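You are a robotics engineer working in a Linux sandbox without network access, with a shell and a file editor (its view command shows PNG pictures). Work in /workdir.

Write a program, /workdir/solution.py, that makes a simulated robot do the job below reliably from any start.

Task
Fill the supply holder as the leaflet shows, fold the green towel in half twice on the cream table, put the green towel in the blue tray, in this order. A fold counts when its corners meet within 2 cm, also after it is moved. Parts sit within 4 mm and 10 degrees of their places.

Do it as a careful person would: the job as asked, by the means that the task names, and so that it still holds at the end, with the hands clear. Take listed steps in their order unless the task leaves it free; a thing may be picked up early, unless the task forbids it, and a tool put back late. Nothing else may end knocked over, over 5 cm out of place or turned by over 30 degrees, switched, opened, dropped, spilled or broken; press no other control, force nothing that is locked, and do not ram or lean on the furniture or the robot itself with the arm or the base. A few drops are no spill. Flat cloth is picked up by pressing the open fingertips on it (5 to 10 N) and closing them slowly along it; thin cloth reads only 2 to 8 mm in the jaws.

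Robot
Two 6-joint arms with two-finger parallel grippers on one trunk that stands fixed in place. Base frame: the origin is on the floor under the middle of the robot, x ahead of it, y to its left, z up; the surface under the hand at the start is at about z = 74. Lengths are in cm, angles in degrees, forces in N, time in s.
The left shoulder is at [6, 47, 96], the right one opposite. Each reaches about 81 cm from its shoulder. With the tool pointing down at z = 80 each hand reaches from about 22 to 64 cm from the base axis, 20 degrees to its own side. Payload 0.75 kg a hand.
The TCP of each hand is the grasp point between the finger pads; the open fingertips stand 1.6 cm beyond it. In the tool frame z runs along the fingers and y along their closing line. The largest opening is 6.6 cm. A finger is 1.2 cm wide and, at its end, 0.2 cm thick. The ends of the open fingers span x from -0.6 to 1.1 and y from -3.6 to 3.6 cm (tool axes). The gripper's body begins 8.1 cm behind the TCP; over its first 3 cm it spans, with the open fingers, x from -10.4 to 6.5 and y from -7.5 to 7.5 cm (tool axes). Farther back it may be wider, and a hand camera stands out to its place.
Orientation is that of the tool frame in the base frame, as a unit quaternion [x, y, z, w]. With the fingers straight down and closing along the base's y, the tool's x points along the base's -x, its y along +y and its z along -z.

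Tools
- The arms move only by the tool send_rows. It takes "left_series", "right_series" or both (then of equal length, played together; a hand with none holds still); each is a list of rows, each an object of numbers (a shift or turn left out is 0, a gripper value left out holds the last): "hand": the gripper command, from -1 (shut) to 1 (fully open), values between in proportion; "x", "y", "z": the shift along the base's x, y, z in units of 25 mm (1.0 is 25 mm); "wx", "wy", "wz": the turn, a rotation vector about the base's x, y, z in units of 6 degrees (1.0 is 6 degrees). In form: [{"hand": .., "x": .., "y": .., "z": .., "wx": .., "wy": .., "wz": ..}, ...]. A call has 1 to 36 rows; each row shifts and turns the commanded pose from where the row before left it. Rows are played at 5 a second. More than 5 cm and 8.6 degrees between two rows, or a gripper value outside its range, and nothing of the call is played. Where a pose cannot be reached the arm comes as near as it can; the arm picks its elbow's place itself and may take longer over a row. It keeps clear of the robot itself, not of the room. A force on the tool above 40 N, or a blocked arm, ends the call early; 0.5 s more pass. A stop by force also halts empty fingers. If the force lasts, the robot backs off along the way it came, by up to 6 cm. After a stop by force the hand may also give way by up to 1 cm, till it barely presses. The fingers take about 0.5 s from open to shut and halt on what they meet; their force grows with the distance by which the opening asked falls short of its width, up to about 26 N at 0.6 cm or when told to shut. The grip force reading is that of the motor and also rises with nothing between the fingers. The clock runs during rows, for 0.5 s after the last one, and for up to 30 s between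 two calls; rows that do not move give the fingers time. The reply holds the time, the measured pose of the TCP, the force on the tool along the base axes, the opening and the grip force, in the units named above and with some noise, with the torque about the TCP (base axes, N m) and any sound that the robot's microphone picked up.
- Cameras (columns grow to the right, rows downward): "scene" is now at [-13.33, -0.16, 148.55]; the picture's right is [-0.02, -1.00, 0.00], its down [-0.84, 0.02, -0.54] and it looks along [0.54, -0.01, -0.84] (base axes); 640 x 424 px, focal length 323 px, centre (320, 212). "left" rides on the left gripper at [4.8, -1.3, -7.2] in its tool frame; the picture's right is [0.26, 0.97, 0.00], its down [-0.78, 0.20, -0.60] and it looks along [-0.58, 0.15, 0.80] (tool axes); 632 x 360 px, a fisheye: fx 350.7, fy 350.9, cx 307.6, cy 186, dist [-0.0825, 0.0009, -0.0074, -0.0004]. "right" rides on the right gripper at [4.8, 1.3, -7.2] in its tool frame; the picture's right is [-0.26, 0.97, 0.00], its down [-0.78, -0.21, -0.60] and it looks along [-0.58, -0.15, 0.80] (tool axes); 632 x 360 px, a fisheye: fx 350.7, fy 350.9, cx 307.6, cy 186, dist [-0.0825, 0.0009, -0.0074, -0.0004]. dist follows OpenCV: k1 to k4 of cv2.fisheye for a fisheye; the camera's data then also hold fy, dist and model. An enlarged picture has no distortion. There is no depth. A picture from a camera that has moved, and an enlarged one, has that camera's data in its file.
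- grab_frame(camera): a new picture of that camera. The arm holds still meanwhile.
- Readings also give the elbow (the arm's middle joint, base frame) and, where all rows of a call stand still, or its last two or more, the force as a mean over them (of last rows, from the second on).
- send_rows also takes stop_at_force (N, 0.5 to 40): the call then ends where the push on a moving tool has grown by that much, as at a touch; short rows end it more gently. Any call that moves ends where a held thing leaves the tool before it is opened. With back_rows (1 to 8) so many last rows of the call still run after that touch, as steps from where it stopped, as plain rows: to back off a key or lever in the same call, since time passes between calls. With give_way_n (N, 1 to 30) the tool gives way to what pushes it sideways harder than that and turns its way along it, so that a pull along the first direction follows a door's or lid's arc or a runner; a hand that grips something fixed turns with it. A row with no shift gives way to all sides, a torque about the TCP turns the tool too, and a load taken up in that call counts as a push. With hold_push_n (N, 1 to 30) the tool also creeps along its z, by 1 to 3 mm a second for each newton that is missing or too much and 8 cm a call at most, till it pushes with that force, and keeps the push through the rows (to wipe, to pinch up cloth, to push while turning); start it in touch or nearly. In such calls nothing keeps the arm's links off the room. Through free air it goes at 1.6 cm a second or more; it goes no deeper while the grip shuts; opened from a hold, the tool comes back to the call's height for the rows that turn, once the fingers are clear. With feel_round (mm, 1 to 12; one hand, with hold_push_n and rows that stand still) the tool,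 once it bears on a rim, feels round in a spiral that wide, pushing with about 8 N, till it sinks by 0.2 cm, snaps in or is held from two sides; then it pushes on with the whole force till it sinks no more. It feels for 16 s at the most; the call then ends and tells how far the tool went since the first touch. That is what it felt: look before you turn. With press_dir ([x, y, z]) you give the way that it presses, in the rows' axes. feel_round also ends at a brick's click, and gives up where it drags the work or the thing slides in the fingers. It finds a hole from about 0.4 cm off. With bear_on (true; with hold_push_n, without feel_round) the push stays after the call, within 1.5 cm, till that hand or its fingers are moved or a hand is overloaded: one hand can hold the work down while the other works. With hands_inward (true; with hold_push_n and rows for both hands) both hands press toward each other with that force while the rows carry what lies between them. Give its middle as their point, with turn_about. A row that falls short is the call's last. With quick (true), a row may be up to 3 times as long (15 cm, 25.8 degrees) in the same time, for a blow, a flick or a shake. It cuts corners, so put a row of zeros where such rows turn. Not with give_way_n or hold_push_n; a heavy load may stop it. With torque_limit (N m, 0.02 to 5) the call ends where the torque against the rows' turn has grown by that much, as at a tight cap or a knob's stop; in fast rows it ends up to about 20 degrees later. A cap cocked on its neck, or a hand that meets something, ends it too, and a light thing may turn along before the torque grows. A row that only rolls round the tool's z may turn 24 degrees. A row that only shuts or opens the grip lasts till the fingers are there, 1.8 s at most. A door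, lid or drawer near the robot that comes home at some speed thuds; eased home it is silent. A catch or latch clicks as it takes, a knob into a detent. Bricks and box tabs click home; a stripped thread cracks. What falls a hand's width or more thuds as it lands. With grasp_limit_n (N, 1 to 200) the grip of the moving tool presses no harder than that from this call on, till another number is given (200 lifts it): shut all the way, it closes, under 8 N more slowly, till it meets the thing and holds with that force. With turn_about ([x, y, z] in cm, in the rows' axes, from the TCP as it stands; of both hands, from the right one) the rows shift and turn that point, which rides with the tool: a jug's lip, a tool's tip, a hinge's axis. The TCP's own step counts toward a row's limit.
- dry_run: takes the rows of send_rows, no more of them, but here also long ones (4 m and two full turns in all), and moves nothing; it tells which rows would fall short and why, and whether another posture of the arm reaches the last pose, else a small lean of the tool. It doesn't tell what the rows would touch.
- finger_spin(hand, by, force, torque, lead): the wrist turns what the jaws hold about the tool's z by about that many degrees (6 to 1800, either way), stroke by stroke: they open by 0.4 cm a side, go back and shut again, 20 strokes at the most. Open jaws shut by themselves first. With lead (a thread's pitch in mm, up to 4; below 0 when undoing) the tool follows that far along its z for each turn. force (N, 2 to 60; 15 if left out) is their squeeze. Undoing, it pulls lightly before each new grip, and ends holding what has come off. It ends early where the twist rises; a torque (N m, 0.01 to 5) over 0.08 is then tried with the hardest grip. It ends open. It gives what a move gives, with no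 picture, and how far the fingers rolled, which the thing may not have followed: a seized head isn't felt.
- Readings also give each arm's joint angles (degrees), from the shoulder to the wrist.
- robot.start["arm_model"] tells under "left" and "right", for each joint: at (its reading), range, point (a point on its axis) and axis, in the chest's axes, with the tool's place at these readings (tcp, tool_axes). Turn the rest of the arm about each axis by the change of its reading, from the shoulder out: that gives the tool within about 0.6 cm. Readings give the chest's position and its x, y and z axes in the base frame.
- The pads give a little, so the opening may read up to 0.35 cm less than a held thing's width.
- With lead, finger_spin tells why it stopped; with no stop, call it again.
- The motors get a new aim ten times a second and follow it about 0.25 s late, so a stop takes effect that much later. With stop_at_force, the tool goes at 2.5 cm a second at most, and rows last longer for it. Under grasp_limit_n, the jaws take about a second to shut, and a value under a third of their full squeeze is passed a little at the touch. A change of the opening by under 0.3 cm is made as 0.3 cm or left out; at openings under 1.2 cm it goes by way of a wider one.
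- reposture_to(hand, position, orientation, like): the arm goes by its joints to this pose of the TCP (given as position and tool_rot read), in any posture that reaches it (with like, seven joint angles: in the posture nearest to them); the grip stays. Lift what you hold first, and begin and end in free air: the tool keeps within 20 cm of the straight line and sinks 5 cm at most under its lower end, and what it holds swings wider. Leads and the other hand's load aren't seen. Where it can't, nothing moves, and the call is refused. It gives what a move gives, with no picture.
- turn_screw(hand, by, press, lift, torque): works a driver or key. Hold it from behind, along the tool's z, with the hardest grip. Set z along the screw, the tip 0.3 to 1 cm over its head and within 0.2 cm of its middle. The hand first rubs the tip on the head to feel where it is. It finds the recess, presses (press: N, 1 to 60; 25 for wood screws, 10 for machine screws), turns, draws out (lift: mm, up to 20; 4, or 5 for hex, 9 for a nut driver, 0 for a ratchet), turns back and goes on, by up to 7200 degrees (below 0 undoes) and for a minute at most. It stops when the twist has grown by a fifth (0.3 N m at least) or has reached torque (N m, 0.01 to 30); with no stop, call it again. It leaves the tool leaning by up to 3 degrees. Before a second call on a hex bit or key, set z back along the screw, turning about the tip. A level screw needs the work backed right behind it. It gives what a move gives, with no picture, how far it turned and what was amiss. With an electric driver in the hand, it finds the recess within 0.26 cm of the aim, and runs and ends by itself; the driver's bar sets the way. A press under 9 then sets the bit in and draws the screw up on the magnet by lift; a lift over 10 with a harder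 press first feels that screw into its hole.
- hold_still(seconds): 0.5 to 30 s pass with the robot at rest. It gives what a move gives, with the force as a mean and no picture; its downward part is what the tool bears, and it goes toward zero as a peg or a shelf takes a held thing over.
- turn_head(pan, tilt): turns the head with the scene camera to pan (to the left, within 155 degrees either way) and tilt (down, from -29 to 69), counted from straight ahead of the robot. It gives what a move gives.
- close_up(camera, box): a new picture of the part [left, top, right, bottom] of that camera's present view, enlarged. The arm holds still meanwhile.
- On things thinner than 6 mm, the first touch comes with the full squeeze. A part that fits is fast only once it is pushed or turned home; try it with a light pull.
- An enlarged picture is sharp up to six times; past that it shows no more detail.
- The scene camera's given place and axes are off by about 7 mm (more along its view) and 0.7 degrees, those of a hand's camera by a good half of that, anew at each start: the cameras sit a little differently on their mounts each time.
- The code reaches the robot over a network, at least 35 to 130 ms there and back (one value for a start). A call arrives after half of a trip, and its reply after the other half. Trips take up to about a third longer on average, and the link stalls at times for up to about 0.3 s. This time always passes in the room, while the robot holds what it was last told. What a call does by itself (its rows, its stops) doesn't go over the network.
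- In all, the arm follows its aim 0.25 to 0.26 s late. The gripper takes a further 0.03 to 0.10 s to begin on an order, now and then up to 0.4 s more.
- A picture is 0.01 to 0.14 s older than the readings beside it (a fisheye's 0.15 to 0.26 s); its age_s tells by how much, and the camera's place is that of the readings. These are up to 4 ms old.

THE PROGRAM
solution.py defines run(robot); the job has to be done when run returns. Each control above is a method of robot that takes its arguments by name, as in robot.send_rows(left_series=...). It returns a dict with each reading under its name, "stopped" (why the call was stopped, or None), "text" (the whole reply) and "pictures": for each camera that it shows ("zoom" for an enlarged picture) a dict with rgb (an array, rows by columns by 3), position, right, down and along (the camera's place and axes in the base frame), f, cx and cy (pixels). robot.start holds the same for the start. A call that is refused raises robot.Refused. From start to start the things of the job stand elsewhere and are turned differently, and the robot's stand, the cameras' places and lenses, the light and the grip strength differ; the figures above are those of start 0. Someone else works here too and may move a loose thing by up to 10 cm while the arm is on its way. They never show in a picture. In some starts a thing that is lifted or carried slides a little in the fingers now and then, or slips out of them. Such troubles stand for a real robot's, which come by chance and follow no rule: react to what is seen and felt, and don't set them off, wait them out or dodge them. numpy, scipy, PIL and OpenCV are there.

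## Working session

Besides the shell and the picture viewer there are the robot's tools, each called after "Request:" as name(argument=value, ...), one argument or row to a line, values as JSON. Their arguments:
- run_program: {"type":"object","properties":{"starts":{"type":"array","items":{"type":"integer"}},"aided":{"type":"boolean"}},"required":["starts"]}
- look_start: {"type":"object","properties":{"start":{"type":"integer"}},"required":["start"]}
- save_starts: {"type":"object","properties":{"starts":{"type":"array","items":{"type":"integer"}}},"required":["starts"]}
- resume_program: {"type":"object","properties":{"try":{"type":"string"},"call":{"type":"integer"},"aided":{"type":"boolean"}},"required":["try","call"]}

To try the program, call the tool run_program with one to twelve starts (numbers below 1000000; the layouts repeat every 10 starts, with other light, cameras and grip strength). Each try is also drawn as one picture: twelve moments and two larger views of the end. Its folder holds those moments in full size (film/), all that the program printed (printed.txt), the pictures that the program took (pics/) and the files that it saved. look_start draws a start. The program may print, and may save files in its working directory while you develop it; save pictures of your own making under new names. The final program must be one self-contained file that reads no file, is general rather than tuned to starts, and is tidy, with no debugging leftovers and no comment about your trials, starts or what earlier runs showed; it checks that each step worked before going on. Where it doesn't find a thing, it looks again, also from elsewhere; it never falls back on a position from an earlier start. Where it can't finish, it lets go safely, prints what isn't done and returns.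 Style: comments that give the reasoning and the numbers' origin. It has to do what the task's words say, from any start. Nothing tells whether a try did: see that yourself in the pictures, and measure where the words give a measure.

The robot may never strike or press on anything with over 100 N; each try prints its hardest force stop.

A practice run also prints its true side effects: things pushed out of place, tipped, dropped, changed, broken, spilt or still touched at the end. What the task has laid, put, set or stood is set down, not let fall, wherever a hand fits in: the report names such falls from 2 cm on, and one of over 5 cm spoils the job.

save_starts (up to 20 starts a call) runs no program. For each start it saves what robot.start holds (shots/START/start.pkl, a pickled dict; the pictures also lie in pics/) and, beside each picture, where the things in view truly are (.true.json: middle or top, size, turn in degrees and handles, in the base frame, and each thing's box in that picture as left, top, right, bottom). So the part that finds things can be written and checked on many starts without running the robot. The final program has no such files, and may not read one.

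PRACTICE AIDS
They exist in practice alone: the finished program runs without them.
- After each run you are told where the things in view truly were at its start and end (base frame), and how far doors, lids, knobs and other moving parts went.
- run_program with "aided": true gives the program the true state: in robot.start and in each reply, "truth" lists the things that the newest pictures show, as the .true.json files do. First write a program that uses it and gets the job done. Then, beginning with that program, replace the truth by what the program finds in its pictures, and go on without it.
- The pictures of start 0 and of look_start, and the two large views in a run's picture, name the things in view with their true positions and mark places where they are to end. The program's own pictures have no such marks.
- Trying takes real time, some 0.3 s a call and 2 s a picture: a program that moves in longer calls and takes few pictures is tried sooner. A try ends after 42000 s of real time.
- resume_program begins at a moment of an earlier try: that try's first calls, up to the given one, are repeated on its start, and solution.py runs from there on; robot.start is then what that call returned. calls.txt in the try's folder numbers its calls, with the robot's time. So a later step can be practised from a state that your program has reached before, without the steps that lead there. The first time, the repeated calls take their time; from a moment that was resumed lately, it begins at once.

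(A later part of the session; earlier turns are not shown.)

```bash
cd /workdir; cat src/20_robot.py src/30_calib.py
```

```text
# ---------------------------------------------------------------- arms

def finger_rings(opening):
    """Cross-sections of both fingers from tip to root, in tool axes, four corners each (measured in side views)."""
    sections = [(1.7, -0.5, 0.75, 0.0, 0.25), (0.85, -0.75, 0.95, 0.0, 0.5), (0.0, -1.0, 1.1, 0.0, 0.8),
                (-1.0, -1.35, 1.3, 0.05, 1.2), (-2.0, -1.7, 1.5, 0.1, 1.6), (-3.0, -2.15, 1.8, 0.15, 2.0),
                (-4.0, -2.6, 2.1, 0.2, 2.3), (-5.5, -3.1, 2.8, 0.3, 2.7)]   # z, x from, x to, inner and outer face
    return np.array([[[[x, side * (opening / 2 + y), z] for x in (x0, x1) for y in (inner, outer)]
                      for z, x0, x1, inner, outer in sections] for side in (-1, 1)])


def hand_points(opening):
    """Points on the outside of the hand, in tool axes: fingers, their rail, and the cameras on both sides."""
    rings = finger_rings(opening)
    boxes = [([-2, -7.6, -9.8], [2, 7.6, -7.3]), ([2, -2.3, -9.4], [6.4, 2.3, -7.0]), ([-12, -2.3, -13.8], [-7, 2.3, -9.4])]
    solid = [np.stack(np.meshgrid(*(np.linspace(a, b, int((b - a) / 1.5) + 2) for a, b in zip(*box))), -1) for box in boxes]
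    return np.vstack([p.reshape(-1, 3) for p in [rings, (rings[:, :, 1] + rings[:, :, 3]) / 2] + solid])


def tool(yaw=0.0, lean=0.0):
    """Tool axes: fingers down, the hand leaning back towards the robot by lean, all turned about the vertical by yaw."""
    return rot([0, 0, yaw]) @ rot([0, -lean, 0]) @ DOWN


class Arm:
    """One arm: its kinematics and what has been learned of the error of its readings.

    'True' poses are in the frame of the scene camera, in which everything is located.
    """

    JOINTS = [0, 1, 3, 4, 5, 6]    # the third of the seven listed joints is locked
    REACH = 59.3                   # shoulder to wrist: 60.6 when stretched, less a margin
    WRIST = 20.0                   # wrist to TCP (arm model)
    # Degrees that each joint's command has to go back before friction lets the joint follow. Measured by
    # reversing them, and taken a little low so as not to overshoot; the shoulder's holds at 50 cm of reach.
    PLAY = np.array([0.35, 1.3, 0.9, 0.2, 0.1, 0.0])

    def __init__(self, rig, side):
        self.rig, self.side = rig, side
        self.sign = 1 if side == "left" else -1
        self.model = rig.state["arm_model"][side]
        self.chest = np.array(rig.state["chest position"], float)
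        self.shoulder = self.chest + self.model["point"][1]
        self.sightings = []        # (read TCP, Jacobian, error as turn and shift)
        self.mount = None          # true less given place of the hand camera, tool axes
        self.lead = np.zeros(6)    # where each joint's command stands in its play, from -1 to 1

    def reading(self, name):
        return self.rig.state[f"{self.side}_{name}"]

    @property
    def width(self):
        return self.reading("grip_width")

    def read_pose(self):
        return np.array(self.reading("position"), float), Rotation.from_quat(self.reading("tool_rot")).as_matrix()

    def _kinematics(self, angles):
        """TCP, tool axes, and the Jacobian (turn, shift) per degree of each joint."""
        m, turn, shift, axes, points = self.model, np.eye(3), self.chest, [], []
        for j in self.JOINTS:
            axis, point = np.array(m["axis"][j]), np.array(m["point"][j])
            axes.append(turn @ axis)
            points.append(turn @ point + shift)
            step = rot(axis * (angles[j] - m["at"][j]))
            shift, turn = shift + turn @ (point - step @ point), turn @ step
        tcp, axes = turn @ m["tcp"] + shift, np.array(axes)
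        jacobian = np.hstack([axes, np.radians(np.cross(axes, tcp - np.array(points)))]).T
        return tcp, turn @ np.array(m["tool_axes"]).T, jacobian

    def _jacobian_at(self, pos, axes):
        angles = np.array(self.reading("joint angles"), float)
        for _ in range(25):
            tcp, tool, jacobian = self._kinematics(angles)
            miss = np.r_[rotvec(axes @ tool.T), pos - tcp]
            if norm(miss) < 0.3:
                break
            step = np.linalg.solve(jacobian.T @ jacobian + 1e-3 * np.eye(6), jacobian.T @ miss)
            angles[self.JOINTS] += step / max(1, np.abs(step).max() / 20)
        return jacobian

    @staticmethod
    def _covariance(a, b):
        """Prior of the error at two poses: offsets of the joints (the wrist's are the large ones),
        the scene camera's own error, and a part that changes over a hand's length or two."""
        joints = np.diag(np.square([1.0, 1.0, 1.0, 4.0, 2.0, 3.0]))
        common = np.diag(np.square([0.5] * 3 + [1.0] * 3))
        local = np.diag(np.square([0.5] * 3 + [0.35] * 3)) * np.exp(-0.5 * (norm(a[0] - b[0]) / 15) ** 2)
        return a[1] @ joints @ b[1].T + common + local

    def learn(self, pos, axes):
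        """Note that the tool is truly at this pose now."""
        read_pos, read_axes = self.read_pose()
        error = np.r_[rotvec(axes @ read_axes.T), pos - read_pos]
        self.sightings = [s for s in self.sightings if norm(s[0] - read_pos) > 2.5]
        self.sightings.append((read_pos, self._jacobian_at(read_pos, read_axes), error))
        play = np.diag(np.square([0.35] * 3 + [0.15] * 3) .tolist() * len(self.sightings))
        gram = np.block([[self._covariance(a, b) for b in self.sightings] for a in self.sightings])
        self.weights = np.linalg.solve(gram + play, np.concatenate([s[2] for s in self.sightings]))

    def error(self, pos, axes):
        """Expected error (turn, shift) of the readings at a pose: a Gaussian process over the sightings."""
        if not self.sightings:
            return np.zeros(6)
        here = (pos, self._jacobian_at(pos, axes))
        return np.hstack([self._covariance(here, s) for s in self.sightings]) @ self.weights

    def pose(self):
        """Best estimate of the true pose."""
        pos, axes = self.read_pose()
        error = self.error(pos, axes)
        return pos + error[3:], rot(error[:3]) @ axes

    def to_reading(self, pos, axes):
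        """What the arm will read when it is truly at this pose."""
        error = np.zeros(6)
        for _ in range(2):
            error = self.error(pos - error[3:], rot(-error[:3]) @ axes)
        return pos - error[3:], rot(-error[:3]) @ axes

    def reaches(self, pos, axes):
        pos, axes = self.to_reading(np.asarray(pos, float), axes)
        return norm(pos - self.WRIST * axes[:, 2] - self.shoulder) < self.REACH

    def look(self):
        """A hand picture, its camera placed by the best estimate; view.tcp and view.tool are the pose with it."""
        self.rig.call("hold_still", seconds=0.5)  # the picture is up to 0.26 s old: let the arm settle
        return self.view(self.rig.call("grab_frame", camera=self.side)["pictures"][self.side])

    def view(self, picture):
        view, (read_pos, read_axes) = View(picture), self.read_pose()
        if self.mount is not None:
            view.pos = view.pos + read_axes @ self.mount
        view = view.moved(self.error(read_pos, read_axes), read_pos)
        view.tcp, view.tool = self.pose()
        return view

    def correct(self, change):
        """Learn from a picture whose camera had to be moved by change (about the TCP) to fit."""
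        pos, axes = self.pose()
        self.learn(pos + change[3:], rot(change[:3]) @ axes)

    def go(self, *poses, **options):
        return self.rig.move({self: poses}, **options)

    def can_go(self, *poses):
        """Whether the robot itself expects to get through these poses."""
        reply = self.rig.robot.dry_run(**{f"{self.side}_series": [row(leg) for leg in self.legs(poses)]})
        return not reply.get(f"{self.side} hand would fall short")

    def legs(self, poses):
        """The (turn, shift) from each of these true poses to the next, beginning where the tool is."""
        read = [self.read_pose()] + [self.to_reading(np.asarray(p, float), r) for p, r in poses]
        return [np.r_[rotvec(b[1] @ a[1].T), b[0] - a[0]] for a, b in zip(read, read[1:])]

    def rows(self, steps):
        """Rows for these steps (turn, shift), with the play added for each joint that reverses."""
        angles, rows = np.array(self.reading("joint angles"), float), []
        for step in steps:
            tcp, _, jacobian = self._kinematics(angles)
            turns = np.linalg.solve(jacobian.T @ jacobian + 1e-5 * np.eye(6), jacobian.T @ step).clip(-20, 20)
            angles[self.JOINTS] += turns
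            cross = np.clip(self.lead + np.clip(turns / 0.08, -1, 1), -1, 1) - self.lead
            self.lead += cross
            play = self.PLAY * [1, norm((tcp - self.shoulder)[:2]) / 50, 1, 1, 1, 1]
            rows.append(row(step + jacobian @ (cross * play / 2)))
        return rows

    def nudge(self, point, shift, down=0.0):
        """Shift a point of the tool (tool axes) sideways by a few millimetres while the tool sinks by down.

        The shift is left to the wrist, whose play is the smallest: half a centimetre tilts the tool by under
        two degrees, and shoulder and elbow need not reverse. A small roll to and fro keeps the wrist from sticking.
        """
        axes = self.pose()[1]
        wrist = self._kinematics(np.array(self.reading("joint angles"), float))[2][:, 3:5]
        moves = wrist[3:] + np.radians(np.cross(wrist[:3].T, axes @ point)).T
        step = wrist @ np.linalg.lstsq(moves[:2], shift[:2], rcond=0.1)[0].clip(-3, 3) - np.r_[0, 0, 0, UP * down]
        roll = np.r_[2 * self.read_pose()[1][:, 2], 0, 0, 0]
        return self.send(self.rows([step / 2 + roll, step / 2 - roll]))["stopped"]

    def send(self, rows, **options):
        return self.rig.call("send_rows", **{f"{self.side}_series": rows}, **options)

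    def grip(self, width, rows=3, **options):
        return self.send([{"hand": hand_value(width)}] + [{}] * (rows - 1), **options)


def hand_value(width):
    """Gripper command for an opening in cm."""
    return float(np.clip(width / 3.3 - 1, -1, 1))


def row(step):
    """A row of send_rows from a turn in degrees and a shift in cm."""
    return dict(zip(("wx", "wy", "wz", "x", "y", "z"), (np.asarray(step, float) / np.repeat([6, 2.5], 3)).tolist()))


SCENE_PIVOT = np.array([50.0, 0.0, TABLE])


class Rig:
    """The robot with its latest readings."""

    def __init__(self, robot):
        self.robot, self.state = robot, dict(robot.start)
        self.left, self.right = Arm(self, "left"), Arm(self, "right")
        self.frame = None                 # the scene camera's whole view, for aiming its enlargements
        self.scene_error = np.zeros(6)    # its true less its given place: turn about SCENE_PIVOT, shift

    def call(self, name, **arguments):
        reply = getattr(self.robot, name)(**arguments)
        self.state.update(reply)
        return reply

    def move(self, paths, speed=15.0, opening=None, **options):
        """Lead one or both tools through lists of true poses, at speed cm/s. Returns why it stopped, or None."""
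        steps = {arm: [] for arm in paths}
        for legs in zip(*(arm.legs(poses) for arm, poses in paths.items())):
            # Five rows a second; 3.4 cm and 6 degrees a row leave room for the play under the rows' limit.
            count = int(np.ceil(max(max(norm(leg[3:]) * 5 / min(speed, 17), norm(leg[:3]) / 6, 2) for leg in legs)))
            for arm, leg in zip(paths, legs):
                steps[arm] += [leg / count] * count
        series = {arm: arm.rows(steps[arm]) for arm in paths}
        for rows in series.values():
            if opening is not None:
                rows[0]["hand"] = hand_value(opening)
        total = len(next(iter(series.values())))
        for first in range(0, total, 36):
            part = {f"{arm.side}_series": rows[first:first + 36] for arm, rows in series.items()}
            stopped = self.call("send_rows", **part, **options)["stopped"]
            if stopped:
                return stopped
        return None

    def park(self):
        """Both hands up and to the sides, where they hide nothing from the scene camera."""
        self.move({arm: [([25, arm.sign * 50, 108], DOWN)] for arm in (self.left, self.right)}, speed=20)

    def aim_head(self, pan, tilt):
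        self.call("turn_head", pan=pan, tilt=tilt)
        self.call("hold_still", seconds=0.5)
        self.frame = View(self.call("grab_frame", camera="scene")["pictures"]["scene"])

    def zoom(self, points, margin=4):
        """An enlarged scene picture that shows these points."""
        frame = self.frame.moved(self.scene_error, SCENE_PIVOT)
        uv = frame.project(np.asarray(points, float).reshape(-1, 3))
        low = np.clip(uv.min(0) - margin, 0, frame.size - 20)
        high = np.clip(uv.max(0) + margin, low + 19, frame.size - 1)
        reply = self.call("close_up", camera="scene", box=[int(v) for v in np.r_[low, high]])
        return View(reply["pictures"]["zoom"]).moved(self.scene_error, SCENE_PIVOT)

# ---------------------------------------------------------------- where the hands truly are

def greenness(rgb):
    """How far green exceeds both other colours: about 0.16 on the towel's checks, 0 on table and tray."""
    c = blur(rgb, 0.7)
    return np.clip((c[..., 1] - np.maximum(c[..., 0], c[..., 2])) / (c.sum(2) + 30), 0, 1)


def finger_mask(arm, view, margin=9):
    """The pixels of a hand picture that the fingers or the lens's dark corners may hide."""
    mask = np.zeros(view.rgb.shape[:2], np.uint8)
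    for rings in finger_rings(arm.width):
        uv = view.project(view.tcp + rings @ view.tool.T)
        for near, far in zip(uv, uv[1:]):
            cv2.fillConvexPoly(mask, cv2.convexHull(np.vstack([near, far]).astype(np.int32)), 1)
    pixels = np.dstack(np.meshgrid(np.arange(view.size[0]), np.arange(view.size[1])))
    return cv2.dilate(mask | (norm(pixels - view.centre) > 312), disc(margin))


def find_mount(arm, views):
    """The hand camera's true less given place, from where the open fingertips show; None if they don't.

    The views have different backgrounds, so only the black fingers are dark in all of them.
    """
    view = views[-1]
    tips = view.tcp + np.array([[0.6, s * (arm.width / 2 + 0.06), TIP] for s in (-1, 1)]) @ view.tool.T
    value, seen = np.max([blur(v.rgb, 1.0).max(2) for v in views], axis=0), []
    for tip, side in zip(tips, (-1, 1)):
        expected = view.project(tip)
        u, v = view.project(tip + view.tool @ [0.0, side * 0.9, -2.6]).astype(int)  # well inside that finger
        dark = (value < 1.4 * np.percentile(value[v - 15:v + 16, u - 15:u + 16], 40) + 20).astype(np.uint8)
        labels = cv2.connectedComponents(dark & cv2.dilate(cv2.morphologyEx(dark, cv2.MORPH_OPEN, disc(4)), disc(4)))[1]
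        finger = np.bincount(labels[v - 15:v + 16, u - 15:u + 16].ravel(), minlength=2)[1:].argmax() + 1
        pixels = np.argwhere(labels == finger)[:, ::-1]
        pixels = pixels[norm(pixels - expected) < 55]
        if len(pixels) < 100:
            return None
        outward = unit(view.project(tip + view.tool @ [0.1, -side * 0.04, 0]) - expected)
        seen.append(pixels[np.argsort(pixels @ outward)[-3:]].mean(0))
    fit = least_squares(lambda d: (view.project(tips - view.tool @ d) - seen).ravel(), np.zeros(3))
    return fit.x if np.abs(fit.fun).max() < 3 and norm(fit.x) < 1.8 else None


def match_towel(view, mask, plan, pattern, span):
    """Move a hand camera till its picture of the flat towel matches pattern (greenness on plan).

    All turns up to span degrees are tried, since the checks repeat. Returns (correlation, change).
    """
    uv = np.dstack(np.meshgrid(np.arange(6, view.size[0] - 6, 4), np.arange(4, view.size[1] - 4, 4))).reshape(-1, 2)
    uv = uv[(mask[uv[:, 1], uv[:, 0]] == 0) & (view.rays(uv)[:, 2] < -0.55)]
    rays, green, tcp = view.rays(uv), greenness(view.rgb), view.tcp

    def standard(values):
        return (values - values.mean(-1, keepdims=True)) / (values.std(-1, keepdims=True) + 1e-6)

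    def hits(change, every):
        turn = rot(change[:3])
        origin, d = tcp + turn @ (view.pos - tcp) + change[3:], rays[::every] @ turn.T
        return plan.index(origin + d * (plan.z - origin[2]) / d[:, 2:])

    def refine(change, reference, seen, every):
        def misfit(x):
            return standard(sample(reference, hits(x, every))) - seen

        def slopes(x):  # wide differences: the look-up resolves 1/32 pixel only
            return np.column_stack([(misfit(x + e) - misfit(x - e)) / (2 * e.max())
                                    for e in np.diag([0.1] * 3 + [0.03] * 3)])
        fit = least_squares(misfit, change, slopes, loss="soft_l1", f_scale=0.5, max_nfev=25, x_scale=[3] * 3 + [1] * 3)
        return 1 - np.mean(fit.fun ** 2) / 2, fit.x

    coarse, seen = blur(pattern, 0.35 / plan.cell), standard(sample(blur(green, 4), uv[::5]))
    shifts = np.array(list(itertools.product(np.arange(-2, 2.1), repeat=2)))
    candidates = []
    for turn in itertools.product(np.arange(-span, span + 0.1, 2), repeat=3):
        scores = standard(sample(coarse, hits(np.r_[turn, 0, 0, 0], 5) + shifts[:, None] / plan.cell)) @ seen
        candidates.append((scores.max(), np.r_[turn, shifts[scores.argmax()], 0]))
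    candidates.sort(key=lambda c: -c[0])
    _, best = max((refine(c, coarse, seen, 5) for _, c in candidates[:8]), key=lambda c: c[0])
    return refine(best, blur(pattern, 0.1 / plan.cell), standard(sample(blur(green, 1), uv)), 1)


def sight_towel(arm, towel):
    """Learn the arm's error here from a hand picture of the flat towel. False if the towel doesn't match."""
    view = arm.look()
    if arm.mount is None:
        find_mount(arm, view)
    score, change = match_towel(view, finger_mask(arm, view), towel.plan, towel.pattern, 3 if arm.sightings else 9)
    if score > 0.8:
        arm.correct(change)
    log('sight',arm.side,score,change,arm.mount)
    return score > 0.8
```

```bash
cd /workdir; cat src/40_survey.py src/50_fill.py
```

```text
# ---------------------------------------------------------------- finding the things

WORK_AREA = ([15, -65], [100, 65])                # the table top as far as the arms reach, and some more
OVERVIEW = [[22, 56, TABLE], [22, -50, TABLE], [90, 60, TABLE + 14], [90, -50, TABLE]]
HEAD_VIEWS = [(5, 50), (20, 46), (-10, 54)]       # pan and tilt; the first shows all of WORK_AREA


class Leaflet(Solid):
    """The leaflet as an obstacle: a sheet on its foot line, leaning back by at least 15 degrees."""

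    def __init__(self, left, right):
        back = np.cross(unit(left - right), UP)
        super().__init__((left + right) / 2, np.column_stack([back, unit(left - right), UP]) @ rot([0, 15, 0]))
        self.half = norm(left - right) / 2

    def gap(self, points):
        return box_gap(points, [0, -self.half, -5], [20, self.half, 29])


def block(low, high):
    """The eight corners of a box."""
    return np.array(list(itertools.product(*zip(low, high))), float)


def rectangles(view, colour, z, size):
    """Patches of a colour that might be a level rectangle of this size (long, short), the likeliest first:
    the middle of each, and axes with x along its long side."""
    plan, found = Plan(*WORK_AREA, 0.3, z), []
    for contour in blobs(plan.draw(view, colour_map(view, colour)) > 0.4, close=2, least=0.4 * np.prod(size) / 0.09):
        middle, sides, angle = cv2.minAreaRect(contour)
        misfit = norm(np.log(np.sort(sides)[::-1] * plan.cell / size)) + 1 - cv2.contourArea(contour) / np.prod(sides)
        yaw = angle + (90 if sides[1] > sides[0] else 0)
        found.append((misfit, at(plan.place(middle), TABLE), rot([0, 0, (yaw + 90) % 180 - 90])))
    return [f[1:] for f in sorted(found, key=lambda f: f[0]) if f[0] < 1.0]


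def fit_in_scene(view, thing):
    """The thing moved to where a scene picture shows it, and the share of its edges found there.

    Its known size tells its distance, so its height over the table shows the camera's own error.
    """
    start = rough_shift(view, thing, 1.6)
    change, share = align(view, thing, [0.5, 0.5, 6, 2, 2, 1.5], (12, 8, 6, 4, 3, 2), start=start)
    return thing.moved(change, thing.pos), share


def find_holder(rig, overview):
    size = [Holder.WIDTH, Holder.DEPTH]
    for middle, _ in rectangles(overview, "wood", TABLE + 1, size)[:3]:
        view = rig.zoom(middle + block([-11, -15, 0], [11, 15, 4]))
        for middle, axes in rectangles(view, "wood", TABLE + 1, size)[:1]:
            ways = [axes @ rot([0, 0, turn]) for turn in (90, -90)]
            holder, share = max((fit_in_scene(view, Holder(middle - way[:, 0] * size[1] / 2, way)) for way in ways),
                                key=lambda fit: fit[1])
            if share > 0.5:
                return holder
    return None


def find_tray(rig, overview):
    for middle, _ in rectangles(overview, "blue", TABLE + 2, 2 * Tray.HALF + 1)[:2]:
        view = rig.zoom(middle + block([-19, -16, 0], [19, 16, 4]))
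        for middle, axes in rectangles(view, "blue", TABLE + 2, 2 * Tray.HALF + 1)[:1]:
            tray, share = fit_in_scene(view, Tray(middle, axes))
            if share > 0.4:
                return tray
    return None


def find_table_edge(rig, overview):
    """x of the table's near edge in front of the robot, or of as much of it as the robot's stand lets be seen."""
    plan = Plan([15, -22], [60, 22], 0.25, TABLE)
    top = cv2.morphologyEx((plan.draw(overview, colour_map(overview, "cream")) > 0.5).astype(np.uint8), cv2.MORPH_OPEN, disc(1))
    return plan.low[0] + plan.cell * np.percentile(top.argmax(1)[top.any(1)], 30) if top.any() else None


def read_panel(view, contour):
    """If the patch is the leaflet's drawing of the filled holder from above: which part is at which seat."""
    hull = cv2.convexHull(contour)
    corners = cv2.approxPolyDP(hull, 0.04 * cv2.arcLength(hull, True), True)[:, 0].astype(np.float32)
    if len(corners) != 4 or cv2.contourArea(contour) < 0.85 * cv2.contourArea(hull):
        return None
    corners = corners[[np.argmax(corners @ way) for way in ([-1, 1], [1, 1], [1, -1], [-1, -1])]]
    half, depth = Holder.WIDTH / 2, Holder.DEPTH   # the drawing has the pockets at the bottom, the pegs at the top
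    to_picture = cv2.getPerspectiveTransform(np.float32([[0, half], [0, -half], [depth, -half], [depth, half]]), corners)
    seats = Holder.PEGS + Holder.POCKETS
    match = np.zeros((len(PARTS), len(seats)))
    for (i, part), (j, seat) in itertools.product(enumerate(PARTS), enumerate(seats)):
        on_peg = j < len(Holder.PEGS)
        if on_peg == part.name.endswith("spool") and (on_peg or part.radius < seat[2]):
            circle = ring([*seat[:2], 0], 0.3 if part.top_radius < 1 else 0.72 * part.radius)[:, :2]
            uv = cv2.perspectiveTransform(circle[None].astype(np.float32), to_picture)[0]
            shade = sample(colour_map(view, part.colour), uv)
            if part.colour == "orange":   # the bottle's white shoulder is larger than its cap, and not like wood
                uv = cv2.perspectiveTransform(ring([*seat[:2], 0], 1.15)[None, :, :2].astype(np.float32), to_picture)[0]
                shade = np.minimum(sample(colour_map(view, "white") + colour_map(view, "cream"), uv), 1)
            match[i, j] = shade.mean()
    chosen = linear_sum_assignment(-match)
    if np.sort(match[chosen])[1] < 0.4 or match[chosen].min() == 0:   # five clear ones also settle the sixth
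        return None
    return {PARTS[i].name: seats[j] for i, j in zip(*chosen)}


def find_leaflet(rig, overview):
    """The seat of each part as the leaflet shows it, and the leaflet itself; None if it cannot be read."""
    def drawings(view, least):
        for contour in blobs(colour_map(view, "wood") > 0.3, close=1, least=least):
            shape = filled(cv2.convexHull(contour), view.rgb.shape)
            size = np.sqrt(shape.sum())
            around = cv2.dilate(shape, disc(0.15 * size + 1)) > cv2.dilate(shape, disc(0.05 * size))
            if colour_map(view, "white")[around].mean() > 0.4:
                yield contour

    found = list(drawings(overview, 60))
    if not found:
        return None
    view = rig.zoom(overview.on_plane(np.vstack(found), TABLE), margin=18)
    pixels = view.rgb.reshape(-1, 3)
    view.maps["table"] = np.median(pixels[pixels.min(1) > np.median(pixels.min(1))], axis=0) * CREAM / PAPER
    for contour in drawings(view, 1000):
        seats = read_panel(view, contour)
        if seats:
            sheet = max(blobs(colour_map(view, "white") > 0.5, close=3),
                        key=lambda c: cv2.pointPolygonTest(c, contour.mean(0), True))
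            ground = view.on_plane(sheet, TABLE)
            hull = ground[cv2.convexHull(ground[:, :2].astype(np.float32), returnPoints=False)[:, 0]]
            sides = list(zip(hull, np.roll(hull, -1, axis=0)))   # anticlockwise: the near ones run from left to right
            start, end = max(sides, key=lambda side: side[0][1] - side[1][1])
            way = unit(end - start)
            foot = (ground - start)[np.abs((ground - start) @ np.cross(UP, way)) < 2] @ way
            return seats, Leaflet(start + foot.min() * way, start + foot.max() * way)
    return None


class Towel:
    """The towel as a scene picture shows it from above: its green pattern, its outline, and the outline's
    corners (near left, near right, far right, far left)."""

    def __init__(self, view, rough):
        self.view, self.plan = view, Plan(rough.min(0) - 12, rough.max(0) + 12, 0.1, TABLE + 0.1)
        self.pattern = self.plan.draw(view, greenness(view.rgb))
        checks = filled(blobs(self.pattern > 0.05, close=10)[0], self.plan.shape)
        # Its pale stripes reach up to 0.7 cm beyond the green checks, and are a tenth greener than the table.
        top = blur(self.plan.draw(view, view.rgb), 0.8) + 2
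        tint = np.log(top[..., 1] / top[..., 0])
        bare = self.plan.draw(view, colour_map(view, "cream")) * (1 - cv2.dilate(checks, disc(9)))
        tint -= blur(tint * bare, 20) / (blur(bare, 20) + 1e-6)
        cloth = checks | (tint > 0.06) & (top.min(2) > 30) & cv2.dilate(checks, disc(7))
        self.outline = self.plan.place(blobs(cv2.morphologyEx(cloth, cv2.MORPH_OPEN, disc(1)), close=10)[0])
        self.middle = (self.outline.min(0) + self.outline.max(0)) / 2
        angle = cv2.minAreaRect(self.outline[:, :2].astype(np.float32))[2]
        self.axes = rot([0, 0, (angle + 45) % 90 - 45])
        ways = np.array([[-1, 1, 0], [-1, -1, 0], [1, -1, 0], [1, 1, 0]]) @ self.axes.T
        self.corners = self.outline[np.argmax(self.outline @ ways.T, axis=0)]

    def edge(self, point, way, half=1.2):
        """Where a path 2 * half wide through point, going that way, leaves the towel."""
        offsets = self.outline - at(point, self.plan.z)
        along = offsets[np.abs(offsets @ np.cross(UP, way)) < half] @ way
        return at(point, TABLE) + way * along.max()


def find_towel(rig, overview):
    plan = Plan(*WORK_AREA, 0.3, TABLE)
    for contour in blobs(plan.draw(overview, colour_map(overview, "green")) > 0.4, close=4, least=100 / 0.09)[:1]:
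        rough = plan.place(contour)
        return Towel(rig.zoom(block(rough.min(0) - [3, 3, 0], rough.max(0) + [3, 3, 2])), rough)
    return None


def look_for(rig, finder, what, overview=None):
    """Run a finder on a picture of the table; failing that, clear the view and try with the head turned."""
    found = finder(rig, overview or rig.zoom(OVERVIEW))
    for head in HEAD_VIEWS if found is None else ():
        rig.park()
        rig.aim_head(*head)
        found = finder(rig, rig.zoom(OVERVIEW))
        if found is not None:
            if head != HEAD_VIEWS[0]:
                rig.aim_head(*HEAD_VIEWS[0])
            break
    if found is None:
        raise Trouble(f"cannot find {what}")
    return found


def level_scene(rig, holder, tray, eye):
    """Correct the scene camera, along its view and about the forward axis, so that both things stand on the table."""
    places = np.array([holder.world([Holder.DEPTH / 2, 0, 0]), tray.pos])
    along = unit(SCENE_PIVOT - eye)
    slopes = np.c_[np.radians(places[:, 1] - SCENE_PIVOT[1]), [along[2]] * 2]
    roll, shift = np.linalg.solve(slopes.T @ slopes + np.diag([0.1, 0.02]), slopes.T @ (TABLE - places[:, 2]))
    rig.scene_error = np.r_[roll, 0, 0, shift * along]
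    return [thing.moved(rig.scene_error, SCENE_PIVOT).levelled() for thing in (holder, tray)]


def locate(view, part, feet, others=(), mask=None, lift=0.0):
    """The part standing at the best of these places, or None. lift is how far its height may be off."""
    part = part.posed(part.pos, np.eye(3))
    foot, score = best_foot(view, part, feet, mask)
    if score < 0.55:
        return None
    part = part.posed(foot, np.eye(3))
    pixels = view.focal[0] / norm(foot - view.pos)   # per cm
    reaches = [max(k * pixels, 2) for k in (0.4, 0.25, 0.15, 0.08, 0.05)]
    change, share = align(view, part, [0, 0, 0, 0.5, 0.5, lift], reaches, others=others, mask=mask)
    return part.moved(change, foot) if share > 0.35 else None


def area(middle, half, z, cell=0.5):
    """A list of places on a level grid round middle."""
    return Plan(middle[:2] - half, middle[:2] + half + cell, cell, z).points.reshape(-1, 3)

# ---------------------------------------------------------------- filling the holder

PAD = np.array([0.12, 0.0, 0.7])   # the middle of the finger pads, tool axes
GRIP = 20                          # N: holds the parts against the push into their seats and spares the bottle


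class Filler:
    """Puts the parts into the holder with the left hand."""

    def __init__(self, rig, holder, leaflet, seats):
        self.rig, self.arm, self.holder, self.leaflet, self.seats = rig, rig.left, holder, leaflet, seats
        self.parts = {}      # by name, where last seen
        self.seated = set()

    def seat(self, part):
        """Where the part's foot belongs."""
        return self.holder.world([*self.seats[part.name][:2], Holder.FLOOR])

    def others(self, part):
        return [p for name, p in self.parts.items() if name != part.name]

    def survey(self):
        view = self.rig.zoom(self.holder.pos + block([-26, -16, 0], [16, 24, 6]))
        feet = area(self.holder.pos, 28, TABLE)
        feet = feet[view.inside(view.project(feet))]
        for part in PARTS:
            if part.name not in self.seated:
                found = locate(view, part, feet)
                log(part.name,found and found.pos)
                if found:
                    self.parts[part.name] = found

    @staticmethod
    def grip_height(part):
        """Of the pads over the part's foot: the fingertips have to stay above the rail when it is in a pocket."""
        return 1.9 if part.name.endswith("spool") else 2.7

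    @staticmethod
    def opening(part):
        return min(2 * part.radius + 2.0, 6.5)

    def grasp_pose(self, part, foot, axes):
        return foot + UP * self.grip_height(part) - axes @ PAD, axes

    @staticmethod
    def clearance(pose, points, obstacles):
        return min(thing.distance(pose[0] + points @ pose[1].T).min() for thing in obstacles)

    def plans(self, part):
        """Tool axes for picking the part up and for setting it down, the roomiest pairs first.

        Both have the same lean, so that the part stays upright; a lean also gives reach.
        """
        obstacles, found = self.others(part) + [self.holder, self.leaflet], []
        front = heading(self.holder.axes[:, 0])
        for lean in (10, 15, 20, 25, 0):
            choices = []
            for foot, opening, yaws in ((part.pos, self.opening(part), range(-100, 101, 10)),
                                        (self.seat(part), 2 * part.radius + 0.9, range(-40, 41, 10))):
                poses = {yaw: self.grasp_pose(part, foot, tool(front + yaw, lean)) for yaw in yaws}
                choices.append([(min(self.clearance(pose, hand_points(opening), obstacles), 1.0) - 0.004 * abs(yaw), pose[1])
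                                for yaw, pose in poses.items() if self.arm.reaches(pose[0] + UP * 5, pose[1])])
            found += [(min(a, b) + 0.3 * (a + b) - 0.01 * abs(lean - 10), pick, place)
                      for (a, pick), (b, place) in itertools.product(*choices)]
        found.sort(key=lambda plan: -plan[0])
        log('plans',[(round(s,2),rotvec(a@DOWN.T).round(),rotvec(b@DOWN.T).round()) for s,a,b in found[:1]])
        return [plan[1:] for plan in found]

    def travel(self, pos, axes, held=None, opening=None):
        """Up, across and down, no higher than is needed to clear the things on the way by 1.5 cm."""
        now, now_axes = self.arm.pose()
        points, obstacles = hand_points(opening or self.arm.width), list(self.parts.values())
        if held:
            points = np.vstack([points, held.world(ring([0, 0, 0], held.radius, 1.0)[:, :3]), held.pos])
            obstacles = self.others(held)
        turn, shares = rotvec(axes @ now_axes.T), np.linspace(0, 1, int(norm(pos - now)) + 4)
        way = np.vstack([at(now + t * (pos - now), 0) + points @ (rot(t * turn) @ now_axes).T for t in shares])
        height = min(now[2], pos[2])
        while min(thing.distance(way + UP * height).min() for thing in obstacles + [self.holder]) < 1.5:
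            height += 0.5
        stopped = self.arm.go((at(now, max(height, now[2])), now_axes), (at(pos, max(height, pos[2])), axes), (pos, axes),
                              speed=17, opening=opening)
        log(' travel',round(height-TABLE,1),self.arm.pose()[0]-pos,stopped)
        self.check_grip(held)
        if norm(self.arm.pose()[0] - pos) > 2:   # the high corner of the way was just out of reach
            self.arm.go((pos, axes), speed=10)

    def check_grip(self, held):
        if held and abs(self.arm.width - 2 * held.radius) > 0.8:
            raise Setback(f"the {held.name} is not in the fingers")

    def sight_holder(self, view, others, span):
        """Learn the arm's error here from the holder's edges in a hand picture; returns the corrected picture."""
        mask = finger_mask(self.arm, view)
        start = rough_shift(view, self.holder, span, others, mask)
        spread = np.array([1.5, 1.5, 1.5, 0.5, 0.5, 0.4]) * span
        change, share = align(view, self.holder, spread, (12, 8, 5, 3, 2, 2), view.tcp, start, others, mask)
        log(' holder',change,round(share,2),len(seen_edges(view,self.holder,others,mask)[0]))
        keep(view,[self.holder.moved(change,view.tcp)]+others[-1:],others[:-1],mask)
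        if share < 0.4:
            return False
        self.arm.correct(-change)
        return True

    def sight_held(self, view, held):
        """The held part in tool axes, from a hand picture; None if it doesn't show where it should."""
        part = held.posed(view.tcp + view.tool @ held.pos, view.tool @ held.axes)
        mask = finger_mask(self.arm, view, 5)
        pivot = part.world([0, 0, self.grip_height(part)])
        change, share = align(view, part, [3, 3, 0, 0.3, 0.3, 0.3], (20, 14, 9, 6, 4, 3, 2), pivot, others=[self.holder], mask=mask)
        part = part.moved(change, pivot)
        log(' held',change,round(share,2),part.axes[:,2])
        return part.posed(view.tool.T @ (part.pos - view.tcp), view.tool.T @ part.axes)

    def in_room(self, held):
        tcp, axes = self.arm.pose()
        return held.posed(tcp + axes @ held.pos, axes @ held.axes)

    def hover(self, part):
        """Get the open hand over the part, following it if it has been moved. Returns it as seen from there
        and the tool axes for picking it up and for setting it down."""
        for _ in range(3):
            pick, place = self.plans(part)[0]
            above = at(self.grasp_pose(part, part.pos, pick)[0], TABLE + part.height + 3.5)
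            self.travel(above, pick, opening=self.opening(part))
            view = self.arm.look()
            mask = finger_mask(self.arm, view)
            seen = locate(view, part, area(part.pos, 11, TABLE), self.others(part) + [self.holder], mask, lift=0.4)
            log(' seen',seen and seen.pos-part.pos)
            keep(view,[seen or part],[],mask)
            if seen is None:
                break
            if norm(seen.pos - part.pos) < 1.5:
                return seen, pick, place
            part = self.parts[part.name] = seen.levelled()
        raise Setback(f"the {part.name} is no longer where it was")

    def pick(self, part):
        """Take the part up; returns it in tool axes, and the tool axes for setting it down."""
        arm = self.arm
        seen, pick, place = self.hover(part)
        pos, _ = self.grasp_pose(part, seen.pos, pick)
        arm.go((at(pos, arm.pose()[0][2] - 1), pick), (pos + UP, pick), speed=10)
        arm.go((pos, pick), speed=5)
        miss = pos - arm.pose()[0]
        log(' at',miss)
        if norm(miss[:2]) > 0.2:
            arm.nudge(PAD, miss)
        tcp, axes = arm.pose()
        arm.grip(0, rows=5, grasp_limit_n=GRIP)
        log(' grip',arm.width,arm.pose()[0]-pos)
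        held = seen.posed(axes.T @ (seen.pos - tcp) * [1, 0, 1], axes.T)
        self.check_grip(held)
        return held, place

    def sight(self, held):
        view = self.arm.look()
        held = self.sight_held(view, held)
        self.sight_holder(view, self.others(held) + [self.in_room(held)], 0.6)
        log(' foot',self.in_room(held).pos-self.seat(held),'true',tfoot(self.rig,held))
        return held

    def lower(self, held, rim):
        """Steer the part down into its seat in small steps, till it bears on something.

        The seats leave 0.17 cm of room a side. The arm is soft, so the push is gentle as long as the command
        is no more than 0.6 cm ahead of the part; on the rim, it then drops in as soon as it is steered right.
        """
        seat, ahead, stalls = self.seat(held), 0.0, 0
        for _ in range(22):
            miss = self.in_room(held).pos - seat
            over, off = miss[2] - rim, norm(miss[:2])
            if over > 0.7:
                down = over - 0.4
            elif over > -0.3:
                down = 0.3 if off < 0.12 + 0.3 * max(over, 0) or over < 0.1 else 0.0
            else:
                down = np.clip(miss[2] + 0.2, 0.3, 0.6)
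            down = min(down, max(0.6 - ahead, 0) if over < 0.15 else 9)
            stalls += ahead > 0.45
            log('   step',miss,round(down,2),round(ahead,2),self.arm.reading('force'))
            if miss[2] < 0.1 or stalls > (0 if miss[2] < 0.4 else 4):
                return
            self.arm.nudge(held.pos, -miss * (0.8 if off > 0.06 else 0), down)
            self.check_grip(held)
            sunk = miss[2] - (self.in_room(held).pos - seat)[2]
            ahead = max(ahead + down - sunk, 0) if over - sunk < 0.15 else 0.0

    def place(self, held, axes):
        arm, seat = self.arm, self.seat(held)
        rim = (Holder.PEG_TOP if held.name.endswith("spool") else Holder.RAIL_TOP) - Holder.FLOOR
        self.travel(seat + UP * (rim + 1.7) - axes @ held.pos, axes, held)
        held = self.sight(held)
        for _ in range(5):
            part = self.in_room(held)
            if norm((part.pos - seat)[:2]) > 0.8 or part.axes[2, 2] < 0.997 or part.pos[2] < seat[2] + rim + 0.3:
                tcp, now = arm.pose()
                axes = rot(np.degrees(np.cross(part.axes[:, 2], UP))) @ now
                pos = seat + UP * (rim + 1.0) - axes @ held.pos
                arm.go((at(tcp, pos[2] + 0.8), now), (pos + 0.8 * UP, axes), (pos, axes), speed=6)
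                held = self.sight(held)
            self.lower(held, rim)
            held = self.sight(held)
            if self.in_room(held).pos[2] < seat[2] + 0.4:
                break
            log(' RETRY')
        arm.grip(2 * held.radius + 0.9, rows=3)
        tcp, now = arm.pose()
        arm.go((tcp + UP * (held.height - self.grip_height(held) + 2.5), now), speed=10)
        self.parts[held.name] = held.posed(seat, np.eye(3))
        self.seated.add(held.name)

    def fill(self):
        for part in PARTS:
            log('==',part.name)
            for _ in range(3):
                try:
                    self.place(*self.pick(self.parts[part.name]))
                    break
                except Setback as setback:
                    log('SETBACK',setback)
                    tcp, axes = self.arm.pose()
                    self.arm.go((at(tcp, max(tcp[2], TABLE + 13)), axes), opening=6.5)
                    self.rig.park()
                    self.survey()
```

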